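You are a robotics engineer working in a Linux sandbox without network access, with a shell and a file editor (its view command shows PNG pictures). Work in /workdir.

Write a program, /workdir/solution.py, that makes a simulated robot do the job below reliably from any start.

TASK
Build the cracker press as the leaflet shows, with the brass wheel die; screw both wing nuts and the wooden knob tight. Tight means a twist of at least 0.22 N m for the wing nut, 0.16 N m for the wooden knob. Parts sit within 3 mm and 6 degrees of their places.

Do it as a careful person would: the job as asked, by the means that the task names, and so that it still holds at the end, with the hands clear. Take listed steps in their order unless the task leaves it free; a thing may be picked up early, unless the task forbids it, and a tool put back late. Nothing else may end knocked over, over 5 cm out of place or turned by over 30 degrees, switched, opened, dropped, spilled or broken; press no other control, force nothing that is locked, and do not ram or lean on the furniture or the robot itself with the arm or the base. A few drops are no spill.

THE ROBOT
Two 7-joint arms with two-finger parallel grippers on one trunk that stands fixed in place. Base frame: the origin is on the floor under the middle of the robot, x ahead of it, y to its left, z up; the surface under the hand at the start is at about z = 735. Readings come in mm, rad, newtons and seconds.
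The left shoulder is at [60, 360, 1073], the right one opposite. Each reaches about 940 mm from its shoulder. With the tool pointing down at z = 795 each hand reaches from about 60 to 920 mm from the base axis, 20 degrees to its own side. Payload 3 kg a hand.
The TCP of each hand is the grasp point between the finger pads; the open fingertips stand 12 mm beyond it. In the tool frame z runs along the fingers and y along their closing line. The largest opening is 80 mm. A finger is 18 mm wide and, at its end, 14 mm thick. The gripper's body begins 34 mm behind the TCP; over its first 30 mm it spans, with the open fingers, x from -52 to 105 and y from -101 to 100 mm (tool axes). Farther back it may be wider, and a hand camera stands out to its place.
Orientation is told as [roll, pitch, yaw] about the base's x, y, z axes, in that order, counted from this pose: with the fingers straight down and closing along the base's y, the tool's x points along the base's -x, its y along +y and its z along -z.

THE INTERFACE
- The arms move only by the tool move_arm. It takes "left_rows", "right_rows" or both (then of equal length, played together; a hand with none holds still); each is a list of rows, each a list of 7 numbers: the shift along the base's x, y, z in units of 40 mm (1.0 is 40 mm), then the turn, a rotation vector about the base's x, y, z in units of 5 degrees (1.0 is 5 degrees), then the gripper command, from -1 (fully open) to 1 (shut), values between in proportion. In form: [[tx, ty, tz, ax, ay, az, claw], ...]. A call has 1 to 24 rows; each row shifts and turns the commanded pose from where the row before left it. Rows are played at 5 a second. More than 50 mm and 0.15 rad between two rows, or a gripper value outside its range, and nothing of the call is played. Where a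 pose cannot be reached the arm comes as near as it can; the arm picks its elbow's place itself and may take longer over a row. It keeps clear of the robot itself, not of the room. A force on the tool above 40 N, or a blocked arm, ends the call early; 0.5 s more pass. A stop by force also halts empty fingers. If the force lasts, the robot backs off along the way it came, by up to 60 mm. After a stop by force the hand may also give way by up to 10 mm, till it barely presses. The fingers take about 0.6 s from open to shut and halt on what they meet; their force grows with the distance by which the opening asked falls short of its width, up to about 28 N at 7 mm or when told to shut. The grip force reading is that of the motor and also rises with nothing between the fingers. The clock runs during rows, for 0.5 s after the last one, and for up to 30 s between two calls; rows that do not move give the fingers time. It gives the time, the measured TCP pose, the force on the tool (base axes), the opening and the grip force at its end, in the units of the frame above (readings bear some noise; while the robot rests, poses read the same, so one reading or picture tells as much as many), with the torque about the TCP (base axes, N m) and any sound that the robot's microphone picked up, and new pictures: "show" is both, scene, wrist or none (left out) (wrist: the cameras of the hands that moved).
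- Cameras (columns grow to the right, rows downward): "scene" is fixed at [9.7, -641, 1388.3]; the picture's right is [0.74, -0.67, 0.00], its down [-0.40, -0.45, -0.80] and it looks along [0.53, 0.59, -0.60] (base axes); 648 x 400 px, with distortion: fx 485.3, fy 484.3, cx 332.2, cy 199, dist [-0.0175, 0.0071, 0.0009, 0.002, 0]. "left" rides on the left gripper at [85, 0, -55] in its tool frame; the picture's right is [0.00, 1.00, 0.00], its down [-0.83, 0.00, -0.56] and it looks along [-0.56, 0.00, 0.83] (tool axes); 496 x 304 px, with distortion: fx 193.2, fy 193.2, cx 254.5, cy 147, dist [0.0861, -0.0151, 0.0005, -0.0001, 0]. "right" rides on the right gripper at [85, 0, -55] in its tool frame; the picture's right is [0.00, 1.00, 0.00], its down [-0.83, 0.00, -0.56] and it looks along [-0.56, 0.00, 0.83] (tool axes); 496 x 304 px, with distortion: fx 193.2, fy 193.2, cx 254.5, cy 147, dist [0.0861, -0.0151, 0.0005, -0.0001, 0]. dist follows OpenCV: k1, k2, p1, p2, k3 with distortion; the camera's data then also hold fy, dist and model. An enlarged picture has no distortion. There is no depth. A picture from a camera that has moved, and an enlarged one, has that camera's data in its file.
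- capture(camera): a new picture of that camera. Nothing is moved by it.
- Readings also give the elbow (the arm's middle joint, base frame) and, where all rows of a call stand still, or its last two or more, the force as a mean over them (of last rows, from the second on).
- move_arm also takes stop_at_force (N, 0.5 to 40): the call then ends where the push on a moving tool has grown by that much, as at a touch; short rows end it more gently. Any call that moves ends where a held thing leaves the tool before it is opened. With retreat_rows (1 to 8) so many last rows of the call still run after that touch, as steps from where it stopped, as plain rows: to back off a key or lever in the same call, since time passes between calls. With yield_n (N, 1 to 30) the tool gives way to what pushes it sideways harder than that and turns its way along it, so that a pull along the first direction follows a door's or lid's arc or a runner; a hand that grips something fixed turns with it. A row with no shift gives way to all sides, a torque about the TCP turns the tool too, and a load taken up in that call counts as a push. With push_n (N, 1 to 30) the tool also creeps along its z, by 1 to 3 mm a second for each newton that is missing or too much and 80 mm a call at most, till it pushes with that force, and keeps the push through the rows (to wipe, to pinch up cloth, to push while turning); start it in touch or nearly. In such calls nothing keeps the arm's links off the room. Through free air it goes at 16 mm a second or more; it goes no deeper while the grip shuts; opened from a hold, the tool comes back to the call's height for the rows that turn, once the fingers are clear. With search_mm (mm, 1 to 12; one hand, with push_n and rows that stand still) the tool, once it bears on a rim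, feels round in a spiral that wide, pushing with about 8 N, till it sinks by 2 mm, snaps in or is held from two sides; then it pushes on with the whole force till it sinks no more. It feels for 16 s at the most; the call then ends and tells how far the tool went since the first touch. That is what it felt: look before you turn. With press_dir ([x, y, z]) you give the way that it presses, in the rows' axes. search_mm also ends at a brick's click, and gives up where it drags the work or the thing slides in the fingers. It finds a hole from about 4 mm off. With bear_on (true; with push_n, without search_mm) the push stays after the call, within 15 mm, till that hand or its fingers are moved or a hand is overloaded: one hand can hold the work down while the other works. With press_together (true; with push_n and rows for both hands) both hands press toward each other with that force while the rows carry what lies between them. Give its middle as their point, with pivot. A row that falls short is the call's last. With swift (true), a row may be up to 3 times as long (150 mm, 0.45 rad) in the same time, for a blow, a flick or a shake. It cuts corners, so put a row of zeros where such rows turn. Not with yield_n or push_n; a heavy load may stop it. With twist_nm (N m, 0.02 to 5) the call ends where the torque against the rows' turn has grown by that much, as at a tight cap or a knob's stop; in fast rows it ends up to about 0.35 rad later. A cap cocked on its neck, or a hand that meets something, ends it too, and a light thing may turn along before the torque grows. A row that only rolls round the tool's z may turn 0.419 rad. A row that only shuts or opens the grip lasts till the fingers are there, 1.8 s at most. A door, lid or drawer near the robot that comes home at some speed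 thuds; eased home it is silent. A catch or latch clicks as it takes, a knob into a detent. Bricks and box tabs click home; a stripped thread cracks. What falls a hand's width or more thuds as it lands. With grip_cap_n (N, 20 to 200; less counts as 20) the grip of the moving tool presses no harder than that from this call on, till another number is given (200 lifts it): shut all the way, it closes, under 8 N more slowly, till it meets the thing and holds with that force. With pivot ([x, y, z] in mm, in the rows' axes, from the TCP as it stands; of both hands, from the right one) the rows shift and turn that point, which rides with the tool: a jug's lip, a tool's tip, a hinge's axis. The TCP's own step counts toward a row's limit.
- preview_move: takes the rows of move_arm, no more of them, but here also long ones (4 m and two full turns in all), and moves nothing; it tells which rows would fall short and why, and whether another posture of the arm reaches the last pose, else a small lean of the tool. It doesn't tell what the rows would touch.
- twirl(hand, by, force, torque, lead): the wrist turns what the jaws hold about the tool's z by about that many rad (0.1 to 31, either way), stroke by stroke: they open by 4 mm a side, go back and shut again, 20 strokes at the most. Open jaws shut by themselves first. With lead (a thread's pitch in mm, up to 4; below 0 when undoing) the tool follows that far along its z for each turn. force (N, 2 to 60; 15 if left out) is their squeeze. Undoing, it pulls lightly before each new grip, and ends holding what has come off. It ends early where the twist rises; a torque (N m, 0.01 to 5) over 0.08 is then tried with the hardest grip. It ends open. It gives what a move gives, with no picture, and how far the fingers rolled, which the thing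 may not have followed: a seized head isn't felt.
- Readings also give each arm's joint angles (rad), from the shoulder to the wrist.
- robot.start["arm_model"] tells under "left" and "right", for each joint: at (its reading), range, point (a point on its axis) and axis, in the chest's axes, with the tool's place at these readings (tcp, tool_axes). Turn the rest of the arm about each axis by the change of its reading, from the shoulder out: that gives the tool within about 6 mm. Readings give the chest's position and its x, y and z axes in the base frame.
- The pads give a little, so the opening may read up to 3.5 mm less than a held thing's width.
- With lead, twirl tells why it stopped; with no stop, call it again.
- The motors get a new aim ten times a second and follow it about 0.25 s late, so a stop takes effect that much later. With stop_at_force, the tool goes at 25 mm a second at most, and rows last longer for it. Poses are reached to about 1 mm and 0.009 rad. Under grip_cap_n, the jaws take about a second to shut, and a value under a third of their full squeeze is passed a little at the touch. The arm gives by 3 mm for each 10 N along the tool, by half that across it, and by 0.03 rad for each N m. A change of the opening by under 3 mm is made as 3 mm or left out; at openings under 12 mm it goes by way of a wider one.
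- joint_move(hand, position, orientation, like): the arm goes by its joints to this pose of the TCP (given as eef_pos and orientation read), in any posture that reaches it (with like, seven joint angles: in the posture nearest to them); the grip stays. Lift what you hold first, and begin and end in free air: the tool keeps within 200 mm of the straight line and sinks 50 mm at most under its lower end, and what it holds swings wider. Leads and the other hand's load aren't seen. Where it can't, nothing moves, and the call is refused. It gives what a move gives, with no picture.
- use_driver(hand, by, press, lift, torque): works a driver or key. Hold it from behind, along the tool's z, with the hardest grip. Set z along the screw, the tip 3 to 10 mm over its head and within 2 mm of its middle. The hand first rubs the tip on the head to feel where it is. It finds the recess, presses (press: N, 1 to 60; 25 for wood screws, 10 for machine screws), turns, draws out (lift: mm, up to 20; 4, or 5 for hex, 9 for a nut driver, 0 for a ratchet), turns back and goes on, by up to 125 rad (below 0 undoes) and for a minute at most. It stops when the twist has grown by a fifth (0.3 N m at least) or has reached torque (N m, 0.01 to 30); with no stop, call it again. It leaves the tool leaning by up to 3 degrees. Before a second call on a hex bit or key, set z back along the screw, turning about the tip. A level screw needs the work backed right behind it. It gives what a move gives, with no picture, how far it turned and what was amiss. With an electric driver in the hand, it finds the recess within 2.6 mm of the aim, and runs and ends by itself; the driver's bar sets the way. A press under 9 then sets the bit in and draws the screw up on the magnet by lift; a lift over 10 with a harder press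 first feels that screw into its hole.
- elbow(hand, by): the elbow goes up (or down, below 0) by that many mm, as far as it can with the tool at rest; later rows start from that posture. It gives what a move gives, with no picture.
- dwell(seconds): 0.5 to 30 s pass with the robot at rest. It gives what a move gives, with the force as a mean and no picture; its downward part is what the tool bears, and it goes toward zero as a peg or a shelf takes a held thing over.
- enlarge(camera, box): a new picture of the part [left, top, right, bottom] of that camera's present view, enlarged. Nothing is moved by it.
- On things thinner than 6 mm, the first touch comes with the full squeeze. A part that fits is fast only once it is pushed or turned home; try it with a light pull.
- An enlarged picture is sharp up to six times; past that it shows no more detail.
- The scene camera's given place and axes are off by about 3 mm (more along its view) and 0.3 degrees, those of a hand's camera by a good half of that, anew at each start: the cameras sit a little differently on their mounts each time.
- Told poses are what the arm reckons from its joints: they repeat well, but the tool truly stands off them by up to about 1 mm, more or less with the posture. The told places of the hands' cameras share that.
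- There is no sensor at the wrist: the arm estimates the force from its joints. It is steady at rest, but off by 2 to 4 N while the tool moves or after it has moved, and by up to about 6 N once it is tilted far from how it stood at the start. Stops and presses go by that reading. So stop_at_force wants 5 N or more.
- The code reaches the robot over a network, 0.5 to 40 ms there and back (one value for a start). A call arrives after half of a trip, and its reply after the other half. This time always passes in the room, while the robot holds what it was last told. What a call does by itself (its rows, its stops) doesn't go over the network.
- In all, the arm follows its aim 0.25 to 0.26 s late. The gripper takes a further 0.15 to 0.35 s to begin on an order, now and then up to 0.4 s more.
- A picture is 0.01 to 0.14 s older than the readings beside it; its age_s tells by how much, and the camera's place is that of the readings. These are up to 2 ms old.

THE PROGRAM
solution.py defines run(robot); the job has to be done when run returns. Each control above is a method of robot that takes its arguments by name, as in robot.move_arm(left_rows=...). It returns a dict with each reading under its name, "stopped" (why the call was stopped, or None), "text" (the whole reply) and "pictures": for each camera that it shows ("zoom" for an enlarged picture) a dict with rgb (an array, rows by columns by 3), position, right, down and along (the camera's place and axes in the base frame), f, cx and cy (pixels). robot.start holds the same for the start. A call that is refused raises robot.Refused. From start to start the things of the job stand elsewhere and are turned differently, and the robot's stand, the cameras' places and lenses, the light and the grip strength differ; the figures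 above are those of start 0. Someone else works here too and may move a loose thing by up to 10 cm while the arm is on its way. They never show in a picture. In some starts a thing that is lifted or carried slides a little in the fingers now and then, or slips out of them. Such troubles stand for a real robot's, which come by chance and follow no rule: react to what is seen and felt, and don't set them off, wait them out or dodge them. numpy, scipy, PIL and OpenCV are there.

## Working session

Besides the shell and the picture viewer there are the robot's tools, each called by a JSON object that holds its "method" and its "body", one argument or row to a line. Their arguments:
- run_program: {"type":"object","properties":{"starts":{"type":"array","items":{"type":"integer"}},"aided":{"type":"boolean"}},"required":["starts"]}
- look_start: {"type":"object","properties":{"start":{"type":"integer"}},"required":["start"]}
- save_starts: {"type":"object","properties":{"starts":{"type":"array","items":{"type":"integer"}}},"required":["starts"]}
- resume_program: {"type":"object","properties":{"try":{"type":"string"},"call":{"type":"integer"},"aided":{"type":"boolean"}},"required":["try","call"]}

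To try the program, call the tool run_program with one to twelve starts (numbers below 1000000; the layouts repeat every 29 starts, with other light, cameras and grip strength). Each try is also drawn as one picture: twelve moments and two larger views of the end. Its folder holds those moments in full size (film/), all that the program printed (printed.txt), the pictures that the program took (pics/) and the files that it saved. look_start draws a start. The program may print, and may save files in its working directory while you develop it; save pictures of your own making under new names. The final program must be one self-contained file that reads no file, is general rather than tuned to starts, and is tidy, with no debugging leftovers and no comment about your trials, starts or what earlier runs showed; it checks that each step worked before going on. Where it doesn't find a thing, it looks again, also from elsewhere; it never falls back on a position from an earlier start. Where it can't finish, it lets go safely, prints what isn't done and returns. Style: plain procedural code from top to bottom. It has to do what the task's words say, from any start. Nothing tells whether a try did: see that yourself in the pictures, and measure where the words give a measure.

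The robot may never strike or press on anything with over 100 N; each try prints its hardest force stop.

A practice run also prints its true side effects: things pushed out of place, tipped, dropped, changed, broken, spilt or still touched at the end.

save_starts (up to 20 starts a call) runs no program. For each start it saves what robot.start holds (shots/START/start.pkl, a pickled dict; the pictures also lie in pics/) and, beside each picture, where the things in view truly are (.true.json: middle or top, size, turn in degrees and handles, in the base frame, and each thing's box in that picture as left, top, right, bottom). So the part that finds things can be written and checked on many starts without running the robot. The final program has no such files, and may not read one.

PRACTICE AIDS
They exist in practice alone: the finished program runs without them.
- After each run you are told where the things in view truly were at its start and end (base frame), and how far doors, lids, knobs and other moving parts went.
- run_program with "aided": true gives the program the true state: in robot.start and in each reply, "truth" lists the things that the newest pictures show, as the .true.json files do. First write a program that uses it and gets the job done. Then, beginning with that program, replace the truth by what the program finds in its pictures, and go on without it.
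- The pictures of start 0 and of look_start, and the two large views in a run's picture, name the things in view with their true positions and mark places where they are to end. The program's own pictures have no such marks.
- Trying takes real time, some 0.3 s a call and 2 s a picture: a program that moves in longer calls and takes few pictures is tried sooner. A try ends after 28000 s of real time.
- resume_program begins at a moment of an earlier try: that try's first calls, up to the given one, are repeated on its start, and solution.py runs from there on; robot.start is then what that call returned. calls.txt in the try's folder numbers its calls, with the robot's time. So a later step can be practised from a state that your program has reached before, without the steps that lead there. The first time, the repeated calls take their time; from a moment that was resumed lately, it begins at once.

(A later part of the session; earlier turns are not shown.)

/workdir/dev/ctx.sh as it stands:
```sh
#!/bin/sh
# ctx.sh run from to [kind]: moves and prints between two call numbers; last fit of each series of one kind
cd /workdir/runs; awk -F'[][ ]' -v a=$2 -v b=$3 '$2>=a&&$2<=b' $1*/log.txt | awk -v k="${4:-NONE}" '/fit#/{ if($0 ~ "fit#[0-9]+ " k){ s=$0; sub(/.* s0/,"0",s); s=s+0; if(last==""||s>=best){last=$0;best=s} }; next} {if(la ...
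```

```bash
cd /workdir/dev && cat p6_build.py p8_seek.py p9_job.py
```

```text
# ---------------------------------------------------------------- building

def stage(kind, guide, x, seat, entry, lowest=0.0, thread=0.0, twist=0.0):
    """A step of the leaflet: a part goes on a guide, x from its middle along the line of the posts. Over the table,
    seat is the height at which it comes to rest, entry that at which it meets the guide, and lowest the least height
    of the TCP that leaves the hand clear. A screwed part goes the last mm on a thread, until it holds a twist."""
    return SimpleNamespace(kind=kind, guide=guide, x=x, seat=TABLE + seat, entry=TABLE + entry, lowest=TABLE + lowest,
                           thread=thread, twist=twist)


OVER_POSTS = stage('holder', 'base', 0, 64, POST_TOP)
STEPS = [*(stage('black spacer', 'base', s * POST_X, 18, POST_TOP, 162) for s in SIDES),
         stage('dish', 'base', 0, 18, 22), OVER_POSTS,
         stage('die', 'holder', 0, 72, 89, 101), stage('barrel', 'holder', 0, 82, 89),
         stage('plunger', 'barrel', 0, 82, 162),
         *(stage('white spacer', 'base', s * POST_X, 72, POST_TOP, 162) for s in SIDES),
         stage('top plate', 'plunger', 0, 162, 222, 192),
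         *(stage('nut', 'base', s * POST_X, 174, POST_TOP, 192, thread=8, twist=0.5) for s in SIDES),
         stage('ring', 'plunger', 0, 174, 222, 192), stage('knob', 'plunger', 0, 210, 222, 192, thread=6, twist=0.4)]
PITCH = 1.25
START_ROLL = 90
ROD_PLAY = 8  # degrees by which the knob takes the square rod along in its hole


def seat_of(step, height):
    """The pose of a step's part, headed as the base is, on its way down."""
    return shift(*named(step.guide)['pose'][:2, 3], height) @ turn('z', heading(named('base')['pose'])) @ shift(step.x)


def best_turn(hand, thing, step, in_hand):
    """The merit of the best of a seat's equal turns for a thing that is held so, and that turn."""
    width, seat = GRIPS[step.kind][0], seat_of(step, step.seat)
    allowed_for = ['plunger'] if step.thread else [step.guide] if step.lowest > TABLE and not step.x else []
    columns, options = hand_columns(width, width + 12), []
    points = near(obstacles(thing, *map(named, allowed_for)), seat)
    spins = turns_of(SHAPES[step.kind]['period'])
    if step.thread:
        spins = [turn('z', START_ROLL - roll_of(hand, seat @ inverse(in_hand)))]
    for spin in spins:
        tool = seat @ spin @ inverse(in_hand)
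        low, high = max(tool[2, 3], step.lowest), tool[2, 3] + max(step.entry, TABLE + POST_TOP) - step.seat + 16
        options.append((merit(hand, at_height(tool, low), columns, points, high - low), spin))
    return max(options, key=lambda option: option[0])


def plan_grasp(thing, step, pose):
    """The best hand and grasp, after their merit, that take a thing that stands so straight to its seat."""
    width, height, period = GRIPS[thing['kind']]
    columns, points = hand_columns(width, gape(width)), near(obstacles(thing), pose)
    options = []
    for hand in HANDS if tilt(pose) < 25 else ():
        there = None
        for spin in turns_of(period):
            grasp = shift(z=height) @ spin @ DOWN
            here = merit(hand, pose @ grasp, columns, points, 180)
            if here > 0:
                if there is None or SHAPES[thing['kind']]['period']:
                    there = best_turn(hand, thing, step, inverse(grasp))[0]
                if there > 0:
                    ease = 1 - stretch(hand, pose @ grasp) / 1000
                    options.append((min(here, there) + 0.2 * (here + there) + ease, hand, grasp))
    return max(options, key=lambda option: option[0], default=(0, None, None))


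def guide_view(hand, step):
    rim = circle(8 if step.x or step.guide == 'plunger' else 30, 0, n=8)[:, :3]
    if step.kind == 'holder':
        rim = np.array([(s * POST_X, 0, 0) for s in SIDES])
    return past_load(close_view(hand, np.vstack([apply(seat_of(step, step.entry - z), rim) for z in (0, 15)]), 10))


def see_guide(step, views):
    """Measures where the top of a step's guide is."""
    guide = named(step.guide)
    top = seat_of(step, step.entry)[:3, 3]
    freedom = [2, 2, 1, 0.3, 0.3, 1.5 * (SHAPES[step.guide]['period'] > 0)]
    pose, score = guide['pose'], 0.0
    for first in [pose] + neighbours(pose, 4) + neighbours(pose, 8):
        if score < 0.5:
            other = fit(SHAPES[step.guide], first, views, freedom, 3, screens(guide), pivot=top)
            pose, score = other if other[1] > 1.2 * score else (pose, score)
    if score < 0.33:
        raise Setback(f'the {step.guide} is not to be seen')
    set_pose(guide, at_height(upright(pose, apply(inverse(guide['pose']), top)), guide['pose'][2, 3]))


def stations(hand, step, spin):
    """Two tool poses from which the camera sees a step's guide past the held thing."""
    seat, held = seat_of(step, step.entry + 20), inverse(now.held[hand]['in hand'])
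    if step.kind == 'top plate':
        return [seat @ spin @ held @ shift(y=85 * s) for s in SIDES]
    swing = turn('z', -np.copysign(75, roll_of(hand, seat @ spin @ held)))
    return [seat @ aside @ spin @ held @ shift(x=-35) for aside in (swing, np.eye(4))]


def askew(hand, step):
    """Whether the held thing has swung or slid too far in the fingers to be put on."""
    thing = now.held[hand]
    swung = tilt(DOWN @ thing['in hand'])
    if swung > (5 if step.thread else 20) or opening(hand) < thing['width'] - 2.5:
        return True
    return swung > 3 and best_turn(hand, thing, step, thing['in hand'])[0] <= 0


def line_up(hand, step):
    """Carries the held thing over its guide, looks at both from three places and lines them up. Gives its turn."""
    thing = now.held[hand]
    for _ in range(3):
        spin, views = best_turn(hand, thing, step, thing['in hand'])[1], []
        for station in stations(hand, step, spin):
            travel(hand, station)
            overview = wide_view(hand)
            views.append(past_load(overview))
            if not check_around(landmark(), views)[1]:
                break
            views.append(guide_view(hand, step))
        else:
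            break
    else:
        raise Setback('the base does not stay in its place')
    score = see_in_hand(hand, [overview, close_view(hand, points_of([thing]), 8)])
    if score < 0.4 or askew(hand, step):
        raise Setback(f'the {step.kind} sits badly in the fingers')
    if step.kind == 'top plate':
        see_guide(OVER_POSTS, views)
    see_guide(step, views)
    over = seat_of(step, step.entry + 12) @ spin @ inverse(thing['in hand'])
    move(hand, at_height(over, now.aim[hand][2, 3]), over)
    views.append(guide_view(hand, step))
    see_guide(step, views)
    close = seat_of(step, step.entry + 5) @ spin @ inverse(thing['in hand'])
    move(hand, close)
    if apart(tcp(hand), close) > 0.6:
        move(hand, close)
    return spin


def sink(hand, height):
    """Lowers the TCP to a height, feeling for the hole where the held thing bears on a rim; not so with the holder on
    the tops of the posts, where it would cock. Tells whether it got there."""
    thing = now.held[hand]
    for _ in range(2):
        start = now.aim[hand]
        slow = at_height(start, max(start[2, 3] - 18, height))
        play(hand, way(hand, start, slow, 2.5) + way(hand, slow, at_height(start, height), 5), stop_at_force=12)
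        if thing['kind'] == 'holder' and thing['pose'][2, 3] > TABLE + POST_TOP - 12:
            return False
        if tcp(hand)[2, 3] > height + 4:
            play(hand, [now.aim[hand]] * 2, push_n=8, search_mm=4)
        if tcp(hand)[2, 3] <= height + 4:
            return True
    return False


def roll(hand, degrees, pace, **options):
    """Rolls the tool clockwise about its z, by pace degrees a row. Tells whether that was stopped."""
    count = int(abs(degrees) / pace) + 1
    return play(hand, [now.aim[hand] @ turn('z', degrees * (k + 1) / count) for k in range(count)], **options)


def half_turn(hand, thing, step, pace, **options):
    """Turns the held thing clockwise as far as the wrist goes. Tells whether it got tight."""
    while (rest := roll_of(hand, now.aim[hand]) + START_ROLL) > 2:
        stopped = roll(hand, rest, pace, twist_nm=step.twist, **options)
        if stopped and 'torque' not in stopped:
            raise lost(thing, f'could not be turned: {stopped}')
        if stopped and roll(hand, 30, 2, twist_nm=step.twist):
            return True
    return False


def screw(hand, step, free):
    """Screws the held thing down in half turns until it holds its twist, slowly after the first free ones. A hand that
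    is off the thread's axis is pulled round it, which shows where the axis is."""
    thing = now.held.pop(hand)
    axis, foot = thing['pose'][:2, 3], thing['pose'][2, 3]
    for count in range(26):
        aim, start = now.aim[hand], tcp(hand)
        if half_turn(hand, thing, step, 23 if count < free else 7.6, **(dict(push_n=6) if count < 3 else {})):
            if count < free:
                raise lost(thing, 'jams before it is down')
            now.held[hand], thing['width'] = thing, opening(hand)
            return
        if roll_of(hand, start) > START_ROLL - 30:
            axis = 0.3 * axis + 0.35 * (start + tcp(hand))[:2, 3]
        set_fingers(hand, max(thing['width'] + 12, 46))
        now.aim[hand][:2, 3], foot = aim[:2, 3], max(foot - PITCH / 2, step.seat)
        centred = shift(*axis, max(foot + GRIPS[step.kind][1], step.lowest)) @ turn('z', yaw_of(now.aim[hand])) @ DOWN
        play(hand, [centred @ turn('z', -22.5 * k) for k in range(9)])
        play(hand, [centred @ turn('z', -180)])
        set_fingers(hand, 0)
        if abs(opening(hand) - thing['width']) > 3:
            raise lost(thing, 'does not lie between the fingers as it did')
    raise lost(thing, 'does not get tight')


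def look_at_seat(step, home, views, others):
    """A step's part as the views show it at home, with its score. The holder's collar hides less of the die than its
    model does, and a nut may stand at any heading."""
    model, others = SHAPES[step.kind], () if step.kind == 'die' else others
    spins = turns_of(20)[:9] if step.kind == 'nut' else [np.eye(4)]
    freedom = [2, 2, 0.5, 0, 0, 6 * (model['period'] > 0)]
    pose, score = best_of([fit(model, home @ spin, views, freedom, 3, others) for spin in spins])
    return pose, score * colour_match(model, pose, views, others)


def leave_seated(hand, step, home):
    """Lets go of a step's part and checks that it is at home. With the knob, the rod is first turned back to the
    middle of its play."""
    if step.kind == 'knob':
        set_fingers(hand, opening(hand) + 10)
        set_fingers(hand, 0)
        roll(hand, -ROD_PLAY, 2)
    thing = let_go(hand)
    thing.update(pose=home, level=step.seat - TABLE)
    move(hand, shift(z=50) @ now.aim[hand], step=16)
    pose, score = look_at_seat(step, home, [close_view(hand, points_of([thing]), 15)], screens(thing))
    if score < SURE and not step.thread:
        raise lost(thing, 'is not on its seat')
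    thing.update(pose=home @ turn('z', heading(pose) - heading(home)), built=True)


def insert(hand, step):
    """Puts the held thing on its guide, lowers it as far as the hand can go, screws it tight if need be and lets go."""
    thing = now.held[hand]
    spin = line_up(hand, step)
    home, above = seat_of(step, step.seat) @ spin, shift(z=20) @ now.aim[hand]
    if step.kind == 'top plate':
        over_posts = seat_of(OVER_POSTS, OVER_POSTS.entry + 5) @ spin @ inverse(thing['in hand'])
        if sink(hand, over_posts[2, 3]):
            move(hand, over_posts)
    if not sink(hand, max((home @ inverse(thing['in hand']))[2, 3] + step.thread - 1, step.lowest)):
        move(hand, above, step=8)
        see_in_hand(hand, [close_view(hand, points_of([thing]), 8)])
        raise Setback(f'the {step.kind} does not go on')
    if step.thread:
        screw(hand, step, step.thread / (PITCH / 2) - 3)
    leave_seated(hand, step, home)


def on_guide(pose, step):
    return apart(pose, seat_of(step, 0)) < 4 and step.seat - 3 < pose[2, 3] < step.entry - 2 and tilt(pose) < 8


def screw_in_place(thing, step):
    """Takes hold of a part that hangs on its thread and screws it tight."""
    width, height, period = GRIPS[step.kind]
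    hand = min(HANDS, key=lambda hand: stretch(hand, thing['pose'] @ DOWN))
    grasps = [shift(z=max(height, step.lowest - thing['pose'][2, 3])) @ spin @ DOWN for spin in turns_of(period)]
    if not grip(hand, thing, min(grasps, key=lambda grasp: abs(roll_of(hand, thing['pose'] @ grasp))), width):
        raise Setback(f'the {step.kind} has moved')
    screw(hand, step, 0)
    leave_seated(hand, step, seat_of(step, step.seat))


# ---------------------------------------------------------------- after a setback

def look_around(pose, margin):
    """Views of a place, and of a margin around it, from three sides or from as near to them as an arm gets."""
    hand = min(HANDS, key=lambda hand: np.hypot(*(pose[:2, 3] - SHOULDERS[hand][:2])))
    make_room(hand)
    now.claw[hand], views = -1.0, []
    for yaw in (-75, 0, 75):
        above = at_height(shift(*pose[:3, 3]), 1020) @ turn('z', bearing(hand, pose) + yaw)
        with suppress(Setback):
            travel(hand, above @ shift(x=-40) @ turn('y', 15) @ DOWN)
        views.append(close_view(hand, pose[None, :3, 3], margin))
    return views


def find_anyhow(thing, step, views, mirages=()):
    """The best pose, with its score, for a thing that may have fallen onto its seat, its guide or anywhere else."""
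    kind, known = thing['kind'], things_but(thing) + list(mirages)
    found = [look_at_seat(step, seat_of(step, step.seat), views, solids_of(known))]
    if found[0][1] < 0.45 or step.thread:
        rests = rests_of(kind, 3, leans_of(kind)) + (rests_of(kind, 12) if kind in ON_SUPPORTS else [])
        found.append(find(kind, rests, views, area_for(kind), known))
        for part in (part for part in floors() if part['built']):
            rests = rests_of(kind, FLOORS[part['kind']][2], leans_of(kind))
            found.append(find(kind, rests, views, square_around(part['pose'], 110), known))
        for height in np.arange(step.seat + 6, step.entry + 1, 6) if kind != 'die' else ():
            found += [match(kind, seat_of(step, height) @ spin, views, 4, solids_of(known))
                      for spin in (turns_of(30)[:6] if kind == 'nut' else [np.eye(4)])]
    return best_of(found)


def seek(thing, step):
    """Looks for a lost thing around its last place, and then all over the table; takes a closer look if in doubt. A
    doubtful find is good enough in the end, since a thing is looked at again before it is gripped."""
    views, mirages, best = look_around(at_height(thing['pose'], TABLE), 300), [], (None, 0.0)
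    if share_seen(landmark()['kind'], landmark()['pose'], views, screens(landmark())) > 0.5:
        spot(landmark(), views, False)
    for places in ((), (), SURVEY, SECOND_SURVEY, ()):
        if best[1] < 0.36:
            views += survey(places)
            pose, score = find_anyhow(thing, step, views, mirages)
            if 0 < score < 0.55:
                mirages.append(dict(thing, pose=pose))
                pose, score = find_anyhow(thing, step, look_around(shift(*middle(step.kind, pose)), 70))
            best = best_of([best, (pose, score)])
    pose, score = best
    thing['vain'] += score <= SURE
    if score > SURE:
        seated = score > 0.36 and on_guide(pose, step) and pose[2, 3] < step.seat + 3 and not step.thread
        thing.update(pose=seat_of(step, step.seat) if seated else pose, level=floor_at(pose[:3, 3]) - TABLE,
                     lost=False, built=seated)


def recover(step):
    """Lifts an empty hand clear, untwists the arms, and looks for a step's part if it is lost."""
    for hand in HANDS:
        if hand not in now.held and tcp(hand)[2, 3] < 1000:
            set_fingers(hand, opening(hand) + 12)
            move(hand, shift(z=40) @ now.aim[hand], step=10)
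        if twist_of(hand) > TWISTED:
            park(hand)
    for thing in now.things:
        if thing['lost'] and thing['kind'] == step.kind and thing['vain'] < 3 and not now.held:
            seek(thing, step)


# ---------------------------------------------------------------- the job

def loose_parts(step):
    return [thing for thing in things_but() if thing['kind'] == step.kind and not thing['built']]


def fetch(step):
    """Takes a step's part in a hand that can bring it to its seat, first moving it elsewhere if need be."""
    for _ in range(10):
        plans = [(*plan_grasp(thing, step, thing['pose']), thing) for thing in loose_parts(step)]
        if not plans:
            raise Setback(f'no {step.kind} is to be found')
        plans.sort(key=lambda plan: -plan[0])
        _, hand, grasp, thing = plans[0]
        if hand and thing['misses'] < 2:
            if grip(hand, thing, grasp, GRIPS[step.kind][0]):
                lift_off(hand)
                return
        elif not any(make_way(part, step) for *_, part in plans):
            break
    raise lost(thing, 'cannot be taken')


def parts_built():
    return sum(thing['built'] for thing in now.things)


def install(step):
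    """Does a step, trying again after setbacks. Tells whether it is done."""
    wanted = parts_built() + 1
    for attempt in range(12):
        try:
            if attempt:
                recover(step)
            for hand in list(now.held):
                if attempt % 2 == 0 or askew(hand, step):
                    set_down(hand, step)
            hanging = [thing for thing in loose_parts(step) if step.thread and on_guide(thing['pose'], step)]
            if hanging and not now.held:
                screw_in_place(hanging[0], step)
            if parts_built() < wanted:
                if not now.held:
                    fetch(step)
                insert(*now.held, step)
            return True
        except (Setback, now.robot.Refused) as trouble:
            print(f'{step.kind}: {trouble}')
    return False


def withdraw(step):
    """Puts down what a hand still holds, and takes both hands away."""
    for hand in HANDS:
        try:
            if hand in now.held:
                set_down(hand, step)
            park(hand)
        except (Setback, now.robot.Refused) as trouble:
            print(f'withdrawing the {hand} hand: {trouble}')


def begin(robot):
    now.robot, now.reading, now.things = robot, robot.start, []
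    now.claw, now.held, now.mount, now.wood, now.lens = dict.fromkeys(HANDS, -1.0), {}, {}, {}, {}
    now.aim, now.unreached = {hand: tcp(hand) for hand in HANDS}, {hand: [] for hand in HANDS}


def run(robot):
    begin(robot)
    to_do = list(STEPS)
    try:
        take_stock()
        bring_base_near()
        while to_do and install(to_do[0]):
            del to_do[0]
    except (Setback, robot.Refused) as trouble:
        print(f'Cannot begin: {trouble}')
    withdraw((to_do or STEPS)[0])
    print('Not done: ' + ', '.join(step.kind for step in to_do) if to_do else 'The press is built.')
```

```bash
cd /workdir/dev && cat p7_shift.py
```

```text
# ---------------------------------------------------------------- making things ready to be taken

# How a thing that lies on its side is held: its width, and how far from its foot the fingertips' far corner may be.
SIDE_GRIPS = {'nut': (37, [16]), 'ring': (30, [15]), 'black spacer': (18, [42, 28]), 'white spacer': (18, [78, 50]),
              'barrel': (48, [72, 45]), 'plunger': (9.5, [105, 70, 40]), 'knob': (48, [34]), 'die': (48, [13]),
              'dish': (57, [18])}
TUBES = ('black spacer', 'white spacer', 'barrel', 'ring')
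BALANCE = {'nut': 8.5, 'plunger': 40, 'knob': 27}  # the height of the centre of gravity, where it is not the middle
STEEPEST = 56
SHUT = hand_columns(0, 0)


def slanted_grasps(kind, pose, floor):
    """Grasps with a leaning tool, each with a cocking that the closing fingers will take out, its width, and a cost
    for holding badly."""
    if tilt(pose) < 45:
        width, height, period = GRIPS[kind]
        slides, cocks = ((0, -35, 35), (0, -8, 8)) if kind == 'top plate' else ((0,), (0,))
        return [(shift(x, 0, height + abs(cock) / 3) @ spin @ DOWN @ turn('y', lean), turn('x', cock), width, abs(cock))
                for spin, lean, x, cock in product(turns_of(max(period, 15)), range(-24, 25, 8), slides, cocks)]
    width, places = SIDE_GRIPS.get(kind, (0, []))
    if kind == 'nut' and tilt(pose) > 110:
        wings = inverse(pose) @ shift(*apply(pose, (0, 0, 14))[:2], floor + 0.3) @ turn('z', heading(pose))
        return [(wings @ shift(z=abs(lean) / 6) @ turn('z', spin) @ DOWN @ turn('y', lean) @ shift(z=-FINGERTIP),
                 np.eye(4), width, 0) for spin, lean in product((-90, 90), range(-16, 17, 8))]
    grasps = []
    for along, spin, lean in product(places, (-90, 90), range(-140, 141, 4)):
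        corner = pose @ shift(z=along) @ turn('z', spin) @ DOWN @ turn('y', lean)
        tool = corner @ shift(-9 * np.sign(corner[:3, 0] @ pose[:3, 2]), 0, -FINGERTIP)
        lowest = apply(tool, [(9 * s, 0, FINGERTIP) for s in SIDES])[:, 2].min()
        tool = shift(z=max(corner[2, 3] - 11, floor + 0.3) - lowest) @ tool
        if kind != 'nut' or tool[:3, 2] @ pose[:3, 2] < 0.05:
            grasps.append((inverse(pose) @ tool, np.eye(4), width, (places[0] - along) / 5))
    if kind == 'nut':
        over_boss = inverse(pose) @ shift(*apply(pose, (0, 0, 6)) + (0, 0, 15)) @ turn('z', heading(pose))
        variants = [(cock, 0) for cock in range(-30, 31, 15)] + [(0, -5), (0, 5)]
        for spin, (cock, x) in product(range(0, 360, 90), variants):
            grasps.append((over_boss @ turn('z', spin) @ DOWN @ shift(x), turn('z', cock), 16 if spin % 180 else 13,
                           abs(cock) / 5 + abs(x) / 9))
    return grasps


def can_put(tool, width):
    return tilt(tool) > 180 - STEEPEST and clears_floor(tool, hand_columns(width, width + 12), 0)


def stance(kind, in_hand, width, daring):
    """The pose, over a floor at the origin, in which a hand can stand a thing that it holds so most nearly upright.
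    It leans by no more than a share, daring, of the angle at which it would topple."""
    points, tool = SHAPES[kind]['skin'], inverse(in_hand)
    foot = np.hypot(*points[points[:, 2] < 1, :2].T).max()
    axis = unit(np.cross(tool[:3, 2], (0, 0, -1)))
    for degrees in np.arange(0, daring * np.degrees(np.arctan2(foot, BALANCE.get(kind, height_of(kind) / 2))), 2):
        pose = np.eye(4)
        pose[:3, :3] = Rotation.from_rotvec(degrees * axis, degrees=True).as_matrix()
        pose[2, 3] = -apply(pose, points)[:, 2].min()
        for gap in (0, 1, 2):
            if can_put(shift(z=gap) @ pose @ tool, width):
                return shift(z=gap) @ pose
    return None


def laid_down(kind, in_hand, width):
    """The pose, over a floor at the origin, in which a hand can let go of a thing that it cannot stand up: on its side
    if the tool can lean that far, or else as it hangs."""
    swings = [DOWN @ turn('y', lean) @ in_hand for lean in sorted(range(-24, 25, 2), key=abs)]
    pose = min(swings, key=lambda pose: (abs(tilt(pose) - LYING.get(kind, 90)) + 30 * abs(pose[2, 0])) // 4)
    pose = shift(*-middle(kind, pose)) @ pose
    pose = shift(z=-apply(pose, SHAPES[kind]['skin'])[:, 2].min()) @ pose
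    while not can_put(pose @ inverse(in_hand), width):
        pose = shift(z=0.5) @ pose
    return pose


def slanted_plans(thing, pose, least=0):
    """The ways, best first, to take a thing from a pose with a slanted grasp of more than the least merit. A tube on
    its side may be taken by either end."""
    kind, plans = thing['kind'], []
    points, floor = near(obstacles(thing), pose), floor_at(middle(kind, pose))
    ends = [pose, pose @ shift(z=height_of(kind)) @ DOWN] if kind in TUBES and tilt(pose) > 45 else [pose]
    for end in ends:
        for grasp, cock, width, cost in slanted_grasps(kind, end, floor):
            tool, columns = end @ grasp @ cock, hand_columns(width, gape(width))
            if tilt(tool) < 180 - STEEPEST or not clears_floor(tool, columns):
                continue
            for hand in HANDS:
                value = merit(hand, tool, columns, points, 180)
                if value > least:
                    standing = stance(kind, inverse(grasp), width, 0.58)
                    rank = cost + (180 - tilt(tool)) / 10 + stretch(hand, tool) / 100 - min(value, 6)
                    rank += 30 if standing is None else (tilt(standing) + standing[2, 3]) / 3
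                    plans.append(SimpleNamespace(hand=hand, pose=end, grasp=grasp, cock=cock, width=width, rank=rank,
                                                 stands_up=standing is not None))
    return sorted(plans, key=lambda plan: plan.rank)


def free_spots(thing):
    """Places on and between the trays with room for a thing, the roomiest and nearest first."""
    trays = [other['pose'][:2, 3] for other in now.things if 'tray' in other['kind']]
    (x0, y0), (x1, y1) = np.min(trays, 0) - 100, np.max(trays, 0) + 100
    spots = np.array([(x, y, floor_at((x, y, TABLE))) for x in np.arange(x0, x1, 25) for y in np.arange(y0, y1, 25)])
    room = cKDTree(obstacles(thing)[:, :2]).query(spots[:, :2])[0]
    cost = np.hypot(*(spots[:, :2] - thing['pose'][:2, 3]).T) / 10 - np.minimum(room, 55)
    return [shift(*spots[k]) for k in np.argsort(cost) if room[k] > 22]


def at_rest(pose):
    """The pose that a thing takes up when it is let go of just over the floor."""
    return unrolled(pose) if tilt(pose) > 45 else at_height(upright(pose), floor_at(pose[:3, 3]))


def plan_put(hand, thing, in_hand, width, step):
    """Where to put a thing that is held so, after the merit of that place: upright where it can be taken straight to
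    its seat, or else on its side where it can be stood up."""
    kind, columns = thing['kind'], hand_columns(width, width + 12)
    standing, everything = stance(kind, in_hand, width, 0.8), obstacles(thing)
    rest = laid_down(kind, in_hand, width) if standing is None else standing
    tree, places = cKDTree(everything[:, :2]), []
    for place in free_spots(thing)[:120]:
        points, poses = near(everything, place), [place @ spin @ rest for spin in turns_of(15)]
        rated = [(merit(hand, pose @ inverse(in_hand), columns, points, 180), pose) for pose in poses
                 if tree.query(apply(pose, SHAPES[kind]['skin'])[::7, :2])[0].min() > 8]
        for value, pose in sorted(rated, key=lambda option: -option[0])[:3:2]:
            if value > 2:
                if standing is None:
                    then = 6 * any(plan.stands_up for plan in slanted_plans(thing, at_rest(pose)))
                else:
                    then = plan_grasp(thing, step, at_rest(pose))[0]
                places.append((min(value, then), pose))
        if len(places) >= 40 or any(value > 5 for value, _ in places):
            break
    return max(places, key=lambda option: option[0], default=(0, None))


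def plan_shift(thing, step):
    """A slanted plan, if there is one, after which the thing can be put where it is easier to take."""
    plans = slanted_plans(thing, thing['pose'])
    for stands_up in (True, False):
        for plan in [plan for plan in plans if plan.stands_up == stands_up][:8:2]:
            if plan_put(plan.hand, thing, inverse(plan.grasp), plan.width, step)[0] > 0:
                return plan
    return None


def set_down(hand, step):
    """Puts the held thing on a free spot."""
    thing = now.held[hand]
    pose = plan_put(hand, thing, thing['in hand'], thing['width'], step)[1]
    if pose is None:
        raise Setback(f'there is no place to put the {thing["kind"]}')
    tool = pose @ inverse(thing['in hand'])
    travel(hand, shift(z=60) @ tool)
    move(hand, shift(z=30) @ tool)
    if feel(hand, shift(z=8) @ tool) < 1.5:
        feel(hand, shift(z=-1) @ tool, 2)
    let_go(hand)
    thing.update(pose=at_rest(pose), level=floor_at(pose[:3, 3]) - TABLE)
    move(hand, shift(z=40) @ now.aim[hand], step=10)


def relocate(thing, step):
    """Takes a thing any way it can be taken and puts it where it is easier to take. Tells whether there was a way."""
    plan = plan_shift(thing, step)
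    if plan:
        thing['pose'] = plan.pose
        if grip(plan.hand, thing, plan.grasp, plan.width, plan.cock):
            lift_off(plan.hand)
            see_in_hand(plan.hand, [close_view(plan.hand, points_of([thing]), 8)])
            set_down(plan.hand, step)
    return bool(plan)


def behind(thing, course):
    """Poses in which shut fingers stand just behind a thing, to shove it along the x of a course; the best first."""
    body, centre = points_of([thing]), middle(thing['kind'], thing['pose'])
    height = max(body[:, 2].min() + 2.5, body[:, 2].max() - 34)
    yaws = sorted(range(0, 360, 30), key=lambda yaw: yaw % 90 > 0)
    for lean, aside, yaw in product((0, -15, 15, -30, 30, -42, 42), (0, -6, 6), yaws):
        tip = shift(*centre[:2], height + abs(lean) / 6) @ course @ shift(y=aside) @ turn('z', yaw)
        tool = tip @ DOWN @ turn('y', lean) @ shift(z=-FINGERTIP)
        while (gap := gap_to(SHUT, apply(inverse(tool), body))) < 5:
            tool = shift(*(gap - 6.5) * course[:3, 0]) @ tool
        if gap_to(SHUT[:4], apply(inverse(tool), body)) < 10:
            yield tool


def atop(thing):
    """Poses in which shut fingers stand on the top plate, to drag it; the best first."""
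    pose = thing['pose']
    flat = thing['kind'] == 'top plate' and tilt(pose) < 25
    for lean, x, yaw in product((0, -15, 15, -30, 30), (0, -30, 30), range(0, 360, 30)) if flat else ():
        tip = shift(*apply(pose, (x, 0, 12 + abs(lean) / 6))) @ turn('z', heading(pose) + yaw)
        yield tip @ DOWN @ turn('y', lean) @ shift(z=-FINGERTIP)


def free_run(body, tree, course):
    """How far the points of a body can go along the x of a course before they come closer to those of a tree."""
    lengths = np.arange(0, 311, 10)
    gaps = np.array([tree.query(body + length * course[:3, 0], distance_upper_bound=4)[0] for length in lengths])
    crowding = ramp(gaps, 4, 0).sum(1)
    return lengths[crowding > 1.5 * crowding[0] + 1].min(initial=310) - 10


def plan_shove(thing, step):
    """The hand, tool pose and stride, if any, that shove or drag a thing to where it is easily taken, and whether it
    is dragged. Since one on its side may roll, the courses nearest to its axis are tried first."""
    pose, points = thing['pose'], near(obstacles(thing), thing['pose'], 600)
    tree = cKDTree(points)

    def passes(hand, tool):
        return clears_floor(tool, SHUT) and merit(hand, tool, SHUT, points, 180) > 0

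    def handy(place):
        return plan_grasp(thing, step, place)[0] > 2 or slanted_plans(thing, place, 2)

    drags = [(hand, tool, True) for tool in atop(thing) for hand in HANDS if passes(hand, shift(z=-4) @ tool)]
    axis = turn('z', heading(pose) + 90 if tilt(pose) > 45 else heading(named('base')['pose']))
    for course in sorted((axis @ spin for spin in turns_of(15)), key=lambda course: -abs(course[:3, 0] @ axis[:3, 0])):
        run = free_run(points_of([thing]), tree, course)
        strides = [length * course[:3, 0] for length in (35, 50, 70, 95, 135, 185, 245, 300) if length <= run]
        stride = next((stride for stride in strides if handy(shift(*stride - 8 * unit(stride)) @ pose)), None)
        if stride is not None:
            shoves = ((hand, tool, False) for tool in behind(thing, course) for hand in HANDS)
            for hand, tool, dragged in chain(drags, shoves):
                if all(passes(hand, shift(*share * stride) @ tool) for share in np.linspace(0, 1, 12)):
                    return hand, tool, stride, dragged
    return None


def shove(thing, step):
    """Shoves or drags a thing that cannot be gripped into the open. Tells whether there was a way."""
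    plan = plan_shove(thing, step)
    if plan:
        hand, tool, stride, dragged = plan
        make_room(hand)
        now.claw[hand] = claw_for(0)
        travel(hand, shift(z=60) @ tool)
        if check_around(thing, [wide_view(hand)])[1]:
            move(hand, shift(z=30) @ tool)
            if feel(hand, tool) < 3 + 5 * dragged:
                options = dict(push_n=10, press_dir=[0, 0, -1]) if dragged else dict(stop_at_force=15)
                start = now.aim[hand]
                play(hand, [start] * 8 * dragged + way(hand, start, shift(*stride) @ start, 4), **options)
                thing['pose'] = shift(*(tcp(hand) - tool)[:2, 3] - 6 * unit(stride[:2])) @ thing['pose']
                move(hand, shift(*-5 * unit(stride) * (not dragged)) @ shift(z=8 * dragged) @ now.aim[hand], step=5)
            move(hand, shift(z=90) @ now.aim[hand])
            check_around(thing, [wide_view(hand)])
    return bool(plan)


def make_way(thing, step):
    """Moves a thing to where it is easier to take, by a shove first if the fingers keep missing it. Tells whether
    there was a way."""
    ways = relocate, shove
    if thing['misses'] > 1:
        ways, thing['misses'] = ways[::-1], 0
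    return any(attempt(thing, step) for attempt in ways)


def overreach(pose):
    """How far a post of a base that stands so lies beyond an arm's reach."""
    posts = apply(pose, [(s * POST_X, 0, 0) for s in SIDES])
    return max(np.hypot(*(posts - shoulder)[:, :2].T).max() for shoulder in SHOULDERS.values()) - 765


def base_stride():
    """The shortest free way by which the base comes within reach of both arms."""
    base = named('base')
    tree, rim = cKDTree(obstacles(base)[:, :2]), apply(base['pose'], SHAPES['base']['edges'][:, :3])[:, :2]
    strides = [np.array([-x, y]) for x in range(0, 131, 5) for y in range(-60, 61, 5)]
    strides.sort(key=lambda stride: 10 * max(overreach(shift(*stride) @ base['pose']) + 4, 0) + np.hypot(*stride))
    return next(stride for stride in strides
                if not stride.any() or all(tree.query(rim + t * stride)[0].min() > 6 for t in (0.3, 0.6, 1)))


def slide_base(stride):
    """Slides the base over the table, with the fingers spread in its ring."""
    base = named('base')
    points = near(obstacles(), base['pose'])
    points = points[points[:, 2] > TABLE + 30]
    grasps = [(hand, shift(z=18 + FINGERTIP) @ spin @ DOWN) for hand in HANDS for spin in turns_of(5)]
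    hand, grasp = max(grasps, key=lambda option: merit(option[0], base['pose'] @ option[1], hand_columns(0, 36),
                                                       points, 190))
    make_room(hand)
    now.claw[hand] = claw_for(10)
    travel(hand, base['pose'] @ grasp)
    if check_around(base, [wide_view(hand)])[1]:
        move(hand, shift(z=160) @ base['pose'] @ grasp, shift(z=15) @ base['pose'] @ grasp)
        if feel(hand, shift(z=-2) @ base['pose'] @ grasp, 2) < 5:
            start = at_height(now.aim[hand], tcp(hand)[2, 3] + 1.5)
            move(hand, start)
            set_fingers(hand, 32)
            play(hand, way(hand, start, shift(*stride) @ start, 5) + [shift(*stride) @ start])
            set_fingers(hand, 10)
            set_pose(base, shift(*(tcp(hand) - start)[:2, 3]) @ base['pose'])
        move(hand, shift(z=190) @ now.aim[hand], step=16)
        check_around(base, [wide_view(hand)])


def bring_base_near():
    """Where a post is beyond an arm's reach, slides the base toward the robot."""
    for tolerance in (0, 6, 6):
        if overreach(named('base')['pose']) > tolerance and (stride := base_stride()).any():
            slide_base(stride)
```

```bash
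cd /workdir && dev/ctx.sh 042_start26 20 135 "black spacer" 190 | head -150
```

```text
[20 17s] find leaflet (788.7 -112.9 735.6 h0.6 t0.0) s0.66
[20 17s] find base (568.0 -100.6 735.1 h142.4 t0.0) s0.67
[20 17s] find left tray (603.4 188.5 734.9 h-89.9 t0.0) s0.47
[20 17s] find right tray (582.6 -354.7 734.8 h-91.1 t0.0) s0.48
[20 17s] find ring (483.8 -428.5 741.1 h-0.0 t0.0) s0.80
[20 17s] find die (563.0 -354.2 746.3 h0.0 t0.0) s0.83
[20 17s] find top plate (685.3 224.4 748.1 h89.8 t0.7) s0.69
[20 17s] find holder (585.3 224.7 748.2 h89.9 t1.9) s0.65
[20 17s] find knob (544.9 -460.5 741.0 h-0.0 t0.0) s0.51
[20 17s] find white spacer (649.8 104.3 740.9 h0.0 t0.0) s0.61
[20 17s] find white spacer (709.7 104.3 740.9 h-0.0 t0.0) s0.59
[20 17s] find plunger (658.9 -405.0 741.1 h35.8 t0.0) s0.55
[20 17s] find barrel (476.2 -282.6 741.0 h-0.0 t0.0) s0.45
[20 17s] find spare die (564.3 -276.0 745.6 h-0.0 t0.0) s0.70
[20 17s] find dish (790.8 185.4 734.9 h-0.0 t0.0) s0.64
[20 17s] find black spacer (502.0 117.7 741.0 h-0.0 t0.0) s0.58
[20 17s] find black spacer (502.2 238.8 741.0 h0.0 t0.0) s0.53
[20 17s] find nut (631.5 -461.2 749.3 h-86.9 t90.0) s0.47
[20 17s] find nut (484.6 -346.9 741.0 h86.6 t0.0) s0.35
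[20 17s] ==== checkpoint stock real 137
[20 17s] ==== checkpoint base real 137
[21 50s]    mv r 13 (419.9 -520.3 1030.0 y0.2 t0.0) w80.0 q7 -20 q-12,-24,-11   
[22 54s]    mv l 11 (501.7 239.2 912.3 y-59.9 t0.2) w31.5 q7 -44 q16,0,-1   
[23 54s] fit#6 black spacer [13] (503.5 237.2 736.7 h0.0 t0.0) moved [ 1.3 -1.6 -4.3] s0.78 
[24 56s]    mv l 7 (501.8 239.5 825.4 y-59.8 t0.1) w31.5 q7 -45 q16,13,0   
[25 56s] fit#19 black spacer [14] (503.0 238.1 741.0 h0.0 t0.0) moved [-0.  0. -0.] s0.90 
[26 57s]    mv l 3 (503.5 238.3 805.1 y-59.8 t0.1) w31.5 q7 -45 q16,17,0   
[27 59s]    mv l 5 (503.6 238.3 783.5 y-60.3 t0.1) w31.5 q7 -45 q15,20,0 {7.0}  
[28 60s]    mv l 1 (503.6 238.4 783.4 y-60.3 t0.1) w17.0 q7 -45 q15,20,0   
[29 61s]    mv l 4 (503.6 238.4 813.8 y-60.3 t0.2) w17.0 q7 -45 q15,15,0 {25}  
[30 63s]    mv l 19 (503.4 238.2 917.6 y-60.3 t0.1) w0.0 q7 -45 q15,0,0  STOP the held thing left the tool; the commanded pose is now the measured o 
[30 63s] PRINT black spacer: the black spacer slipped out of the fingers
[31 64s]    mv l 1 (503.3 238.2 917.7 y-60.3 t0.2) w12.0 q7 -45 q15,0,0   
[32 66s]    mv l 6 (502.9 238.3 957.8 y-60.3 t0.2) w12.0 q7 -45 q15,-5,0   
[33 69s]    mv l 7 (504.1 278.1 1020.5 y-90.4 t15.1) w79.5 q7 -65 q15,-10,0   
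[35 72s]    mv l 13 (464.9 249.0 1019.9 y-15.2 t14.9) w79.5 q7 -0 q12,-9,2   
[37 75s]    mv l 12 (483.6 203.6 1019.6 y59.6 t14.9) w79.5 q7 64 q10,-10,5   
[38 75s] fit#30 black spacer [15, 16, 17] (608.6 -137.8 753.0 h142.4 t0.0) moved [-3.8 -3.   0. ] s0.31 
[38 75s] look_at_seat -> ('(608.6 -137.8 753.0 h142.4 t0.0)', (0.16)) cpu 0.1
[38 75s] find black spacer (497.8 248.2 752.3 h-156.2 t93.7) s0.56
[38 75s] find black spacer (441.3 -194.3 760.9 h93.0 t88.3) s0.28
[38 75s] fit#40 black spacer [15, 16, 17] (618.5 -135.4 815.4 h142.4 t0.0) moved [-5.3 -3.2  2.4] s0.61 
[38 75s] find_anyhow -> ('(497.8 248.2 752.3 h-156.2 t93.7)', (0.555236660921408)) cpu 3.7
[39 85s]    mv l 21 (502.2 118.1 912.4 y-75.2 t0.2) w30.9 q7 -44 q13,7,15   
[40 85s] fit#59 black spacer [18] (502.9 115.3 736.2 h-0.0 t0.0) moved [ 0.9 -2.4 -4.8] s0.84 
[41 87s]    mv l 7 (502.3 117.7 825.1 y-75.1 t0.1) w30.9 q7 -40 q15,19,12   
[42 87s] fit#66 black spacer [19] (502.9 117.1 740.9 h-0.0 t0.0) moved [-0.   0.1 -0.1] s0.92 
[43 88s]    mv l 3 (503.0 117.0 805.2 y-75.1 t0.2) w30.9 q7 -38 q16,22,11   
[44 89s]    mv l 5 (502.8 117.7 783.1 y-75.1 t0.2) w30.9 q7 -37 q17,25,10 {7.0}  
[45 91s]    mv l 1 (502.8 117.6 784.0 y-75.1 t0.2) w17.3 q7 -37 q16,25,10   
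[46 92s]    mv l 4 (503.0 117.7 813.5 y-75.1 t0.2) w17.3 q7 -39 q15,21,11 {25}  
[47 96s]    mv l 16 (645.5 -142.9 988.4 y-12.6 t0.1) w17.3 q7 31 q35,48,9   
[50 99s]    mv l 12 (614.7 -170.1 988.8 y-87.2 t0.2) w17.3 q7 -37 q31,48,20   
[53 99s] fit#86 black spacer [22, 24] (614.4 -171.7 945.2 h-12.2 t0.4) moved [-0.9 -0.5  0.6] s0.96 
[54 102s]    mv l 6 (613.9 -132.7 981.8 y-87.8 t0.2) w17.3 q7 -39 q27,42,21   
[56 103s]    mv l 2 (613.9 -132.6 974.5 y-87.8 t0.2) w17.3 q7 -39 q27,42,21   
[57 107s]    mv l 20 (613.4 -133.5 896.6 y-87.5 t0.2) w17.3 q7 -37 q27,47,19 {12}  
[58 108s]    mv l 1 (614.1 -133.0 896.6 y-87.5 t0.2) w29.1 q7 -38 q27,47,19   thud
[59 110s]    mv l 5 (613.9 -132.3 946.8 y-87.5 t0.2) w29.1 q7 -38 q27,43,20   
[60 110s] fit#89 black spacer [26] (613.3 -134.4 753.0 h-12.5 t0.0) moved [-0.2 -0.  -0. ] s0.91 
[60 110s] look_at_seat -> ('(613.3 -134.4 753.0 h-12.5 t0.0)', (0.91)) cpu 0.0
[60 110s] ==== checkpoint 0 real 236
[60 110s] plan_shift -> None cpu 0.6
[60 110s] plan_shove -> None cpu 1.3
[60 110s] PRINT black spacer: the black spacer cannot be taken
[61 113s]    mv l 1 (613.9 -132.4 946.7 y-87.5 t0.2) w41.3 q7 -38 q27,43,20   
[62 115s]    mv l 6 (614.0 -133.4 986.8 y-87.5 t0.2) w41.3 q7 -39 q27,41,21   
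[63 118s]    mv l 13 (497.0 288.1 1019.8 y-89.6 t15.1) w80.0 q7 -67 q2,-12,11   
[65 122s]    mv l 13 (458.9 258.5 1020.0 y-14.3 t14.8) w80.0 q7 -2 q0,-11,13   
[67 125s]    mv l 13 (477.5 214.2 1020.7 y60.8 t15.1) w80.0 q7 62 q-1,-12,15   
[68 125s] fit#100 black spacer [27, 28, 29] (528.9 -66.4 753.0 h142.5 t0.0) moved [ 4.2 -0.3  0. ] s0.38 
[68 125s] look_at_seat -> ('(528.9 -66.4 753.0 h142.5 t0.0)', (0.0)) cpu 0.1
[68 125s] find black spacer (479.3 289.7 749.3 h24.3 t88.6) s0.51
[68 125s] find black spacer (624.9 -186.6 762.3 h-72.5 t90.7) s0.23
[68 125s] fit#104 black spacer [27, 28, 29] (528.9 -66.6 769.9 h142.5 t0.0) moved [-3.6 -2.2 -1.1] s0.38 
[68 125s] find_anyhow -> ('(479.3 289.7 749.3 h24.3 t88.6)', (0.5136319532653889)) cpu 4.7
[69 135s]    mv l 22 (485.8 307.4 1019.9 y-87.2 t14.9) w80.0 q7 -67 q1,-14,10   
[71 138s]    mv l 13 (449.6 276.6 1019.9 y-11.8 t15.1) w80.0 q7 -2 q-1,-13,13   
[73 141s]    mv l 12 (470.0 232.4 1019.9 y63.0 t15.1) w80.0 q7 62 q-4,-14,16   
[74 141s] fit#130 black spacer [30, 31, 32] (524.7 -66.2 753.0 h142.5 t0.0) moved [0. 0. 0.] s0.00 
[74 141s] look_at_seat -> ('(524.7 -66.2 753.0 h142.5 t0.0)', 0.0) cpu 0.0
[74 141s] find black spacer (499.2 248.4 753.9 h-152.1 t96.7) s0.29
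[74 141s] find black spacer None s0.00
[74 141s] fit#158 black spacer [30, 31, 32] (524.7 -66.2 921.0 h142.5 t0.0) moved [0. 0. 0.] s0.00 
[74 141s] find_anyhow -> ('(499.2 248.4 753.9 h-152.1 t96.7)', (0.29068153523045376)) cpu 3.7
[74 141s] fit#159 black spacer [27, 28, 29] (528.9 -66.4 753.0 h142.5 t0.0) moved [ 4.2 -0.3  0. ] s0.38 
[74 141s] look_at_seat -> ('(528.9 -66.4 753.0 h142.5 t0.0)', (0.0)) cpu 0.1
[74 141s] find black spacer (721.1 -336.2 750.8 h-157.6 t91.0) s0.36
[74 141s] find black spacer (624.9 -186.6 762.3 h-72.5 t90.7) s0.23
[74 141s] fit#163 black spacer [27, 28, 29] (528.9 -66.6 769.9 h142.5 t0.0) moved [-3.6 -2.2 -1.1] s0.38 
[74 141s] find_anyhow -> ('(721.1 -336.2 750.8 h-157.6 t91.0)', (0.3574949701164947)) cpu 5.2
[75 153s]    mv l 11 (419.8 520.2 1030.1 y-0.0 t0.1) w80.0 q7 -21 q-16,-24,-7   
[76 156s]    mv r 12 (699.0 -276.6 1019.8 y-71.1 t15.0) w80.0 q7 69 q0,21,3   
[78 159s]    mv r 13 (672.6 -318.2 1020.1 y4.3 t15.1) w80.0 q7 2 q-3,23,9   
[80 162s]    mv r 12 (705.0 -353.9 1020.6 y78.7 t14.9) w80.0 q7 -64 q-8,22,15   
[81 162s] fit#189 black spacer [33, 34, 35] (524.7 -66.2 753.0 h142.5 t0.0) moved [0. 0. 0.] s0.00 
[81 162s] look_at_seat -> ('(524.7 -66.2 753.0 h142.5 t0.0)', 0.0) cpu 0.0
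[81 162s] find black spacer (718.7 -418.8 745.7 h-77.7 t88.2) s0.08
[81 162s] find black spacer None s0.00
[81 162s] fit#217 black spacer [33, 34, 35] (524.7 -66.2 921.0 h142.5 t0.0) moved [0. 0. 0.] s0.00 
[81 162s] find_anyhow -> ('(718.7 -418.8 745.7 h-77.7 t88.2)', (0.0830581268537996)) cpu 2.7
[82 167s]    mv l 8 (429.5 299.6 1039.8 y-0.1 t12.1) w80.0 q7 4 q-2,-21,10   
[84 170s]    mv r 13 (429.8 -300.3 1039.5 y-0.1 t11.8) w80.0 q7 3 q-8,-22,15   
[86 172s]    mv l 6 (520.0 169.2 1040.0 y0.1 t14.7) w80.0 q7 19 q2,1,18   
[88 173s]    mv r 6 (519.5 -170.0 1040.3 y0.2 t15.3) w80.0 q7 19 q-3,1,24   
[90 176s]    mv l 8 (610.8 389.9 1039.5 y0.2 t15.2) w80.0 q7 -1 q-9,11,6   
[92 178s]    mv r 8 (609.2 -390.4 1039.9 y0.2 t15.3) w80.0 q7 -1 q-14,11,12   
[94 181s]    mv l 8 (720.3 219.9 1040.4 y0.0 t12.0) w80.0 q7 14 q2,33,11   
[96 183s]    mv r 8 (719.8 -219.6 1039.4 y-0.3 t12.1) w80.0 q7 16 q0,33,15   
[97 183s] fit#218 black spacer [27, 28, 29, 36, 37, 38, 39, 40, 41, 42, 43] (524.6 -66.5 753.1 h142.5 t0.0) moved [-0.1 -0.4  0.1] s0.06 
[97 183s] look_at_seat -> ('(524.6 -66.5 753.1 h142.5 t0.0)', (0.0)) cpu 0.2
[97 183s] find black spacer (615.4 -468.6 752.0 h-92.7 t93.9) s0.22
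[97 183s] find black spacer (539.5 -168.0 753.3 h-0.0 t0.0) s0.10
[97 183s] fit#219 black spacer [27, 28, 29, 36, 37, 38, 39, 40, 41, 42, 43] (528.9 -67.6 754.5 h142.5 t0.0) moved [-4.3 -1.5 -4.5] s0.28 
[97 183s] find_anyhow -> ('(615.4 -468.6 752.0 h-92.7 t93.9)', (0.22449061236888135)) cpu 17.2
[98 203s]    mv l 13 (419.9 521.0 1030.2 y-0.3 t0.4) w80.0 q7 -23 q-19,-24,-3   
[99 207s]    mv r 14 (590.6 -427.7 1020.4 y-86.3 t14.9) w80.0 q7 66 q-15,3,4   
[101 210s]    mv r 12 (553.2 -459.5 1020.3 y-11.6 t15.1) w80.0 q7 0 q-16,4,5   
[103 213s]    mv r 13 (574.4 -503.4 1019.8 y63.3 t15.1) w80.0 q7 -65 q-18,3,6   
[104 213s] fit#248 black spacer [44, 45, 46] (524.7 -66.2 753.0 h142.5 t0.0) moved [0. 0. 0.] s0.00 
[104 213s] look_at_seat -> ('(524.7 -66.2 753.0 h142.5 t0.0)', 0.0) cpu 0.0
[104 213s] find black spacer (656.0 -445.1 747.0 h-96.8 t92.6) s0.10
[104 213s] find black spacer None s0.00
[104 213s] fit#276 black spacer [44, 45, 46] (524.7 -66.2 921.0 h142.5 t0.0) moved [0. 0. 0.] s0.00 
[104 213s] find_anyhow -> ('(656.0 -445.1 747.0 h-96.8 t92.6)', (0.09996099061664754)) cpu 2.6
[105 218s]    mv l 11 (719.3 380.2 1039.7 y0.1 t11.9) w80.0 q7 0 q-6,29,6   
[107 221s]    mv r 11 (720.0 -380.4 1039.6 y0.2 t12.1) w80.0 q7 0 q-6,29,6   
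[109 223s]    mv l 8 (639.5 170.0 1040.7 y0.1 t11.8) w80.0 q7 19 q5,19,13   
[111 226s]    mv r 8 (640.1 -170.0 1040.5 y0.2 t11.6) w80.0 q7 19 q3,19,15   
[113 228s]    mv l 8 (540.4 380.2 1039.5 y-0.2 t10.4) w80.0 q7 -2 q-6,-3,4   
[115 231s]    mv r 8 (539.8 -380.4 1039.8 y-0.0 t10.1) w80.0 q7 -3 q-8,-3,6   
[117 233s]    mv l 9 (400.5 179.5 1039.9 y0.0 t7.9) w80.0 q7 18 q7,-23,17   
[119 235s]    mv r 9 (400.0 -180.3 1040.2 y-0.2 t8.2) w80.0 q7 17 q5,-23,19   
[120 235s] fit#277 black spacer [27, 28, 29, 36, 37, 38, 39, 40, 41, 42, 43, 47, 48, 49, 50, 51, 52, 53, 54] (525.4 -65.7 753.1 h142.5 t0.0) moved [0.7 0.5 0.1] s0.04 
[120 235s] look_at_seat -> ('(525.4 -65.7 753.1 h142.5 t0.0)', (0.0)) cpu 0.4
[120 235s] find black spacer (474.4 -464.3 751.5 h88.3 t92.8) s0.16
[120 235s] find black spacer (635.0 -156.5 760.6 h-1.4 t90.5) s0.10
[120 235s] fit#278 black spacer [27, 28, 29, 36, 37, 38, 39, 40, 41, 42, 43, 47, 48, 49, 50, 51, 52, 53, 54] (529.0 -66.7 754.6 h142.5 t0.0) moved [-3.7 -2.2 -4.4] s0.28 
[120 235s] find_anyhow -> ('(474.4 -464.3 751.5 h88.3 t92.8)', (0.16390946340542467)) cpu 30.4
[121 268s]    mv l 11 (419.5 520.5 1029.9 y-0.1 t0.2) w80.0 q7 -20 q-14,-24,-9   
[122 271s]    mv r 14 (495.5 -425.3 1020.3 y-88.5 t14.9) w80.0 q7 64 q-18,-12,5   
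[124 275s]    mv r 13 (459.3 -455.3 1020.2 y-13.6 t15.0) w80.0 q7 -0 q-15,-11,1   
[126 278s]    mv r 13 (478.8 -500.6 1019.8 y61.6 t15.1) w80.0 q7 -65 q-12,-12,-1   
[127 278s] fit#307 black spacer [55, 56, 57] (524.7 -66.2 753.0 h142.5 t0.0) moved [0. 0. 0.] s0.00 
[127 278s] look_at_seat -> ('(524.7 -66.2 753.0 h142.5 t0.0)', 0.0) cpu 0.0
[127 278s] find black spacer (491.4 -471.7 740.4 h-91.7 t92.6) s0.15
[127 278s] find black spacer None s0.00
[127 278s] fit#335 black spacer [55, 56, 57] (524.7 -66.2 921.0 h142.5 t0.0) moved [0. 0. 0.] s0.00 
[127 278s] find_anyhow -> ('(491.4 -471.7 740.4 h-91.7 t92.6)', (0.1539344369586599)) cpu 3.2
[127 278s] fit#336 black spacer [27, 28, 29, 36, 37, 38, 39, 40, 41, 42, 43, 47, 48, 49, 50, 51, 52, 53, 54] (525.4 -65.7 753.1 h142.5 t0.0) moved [0.7 0.5 0.1] s0.04 
```

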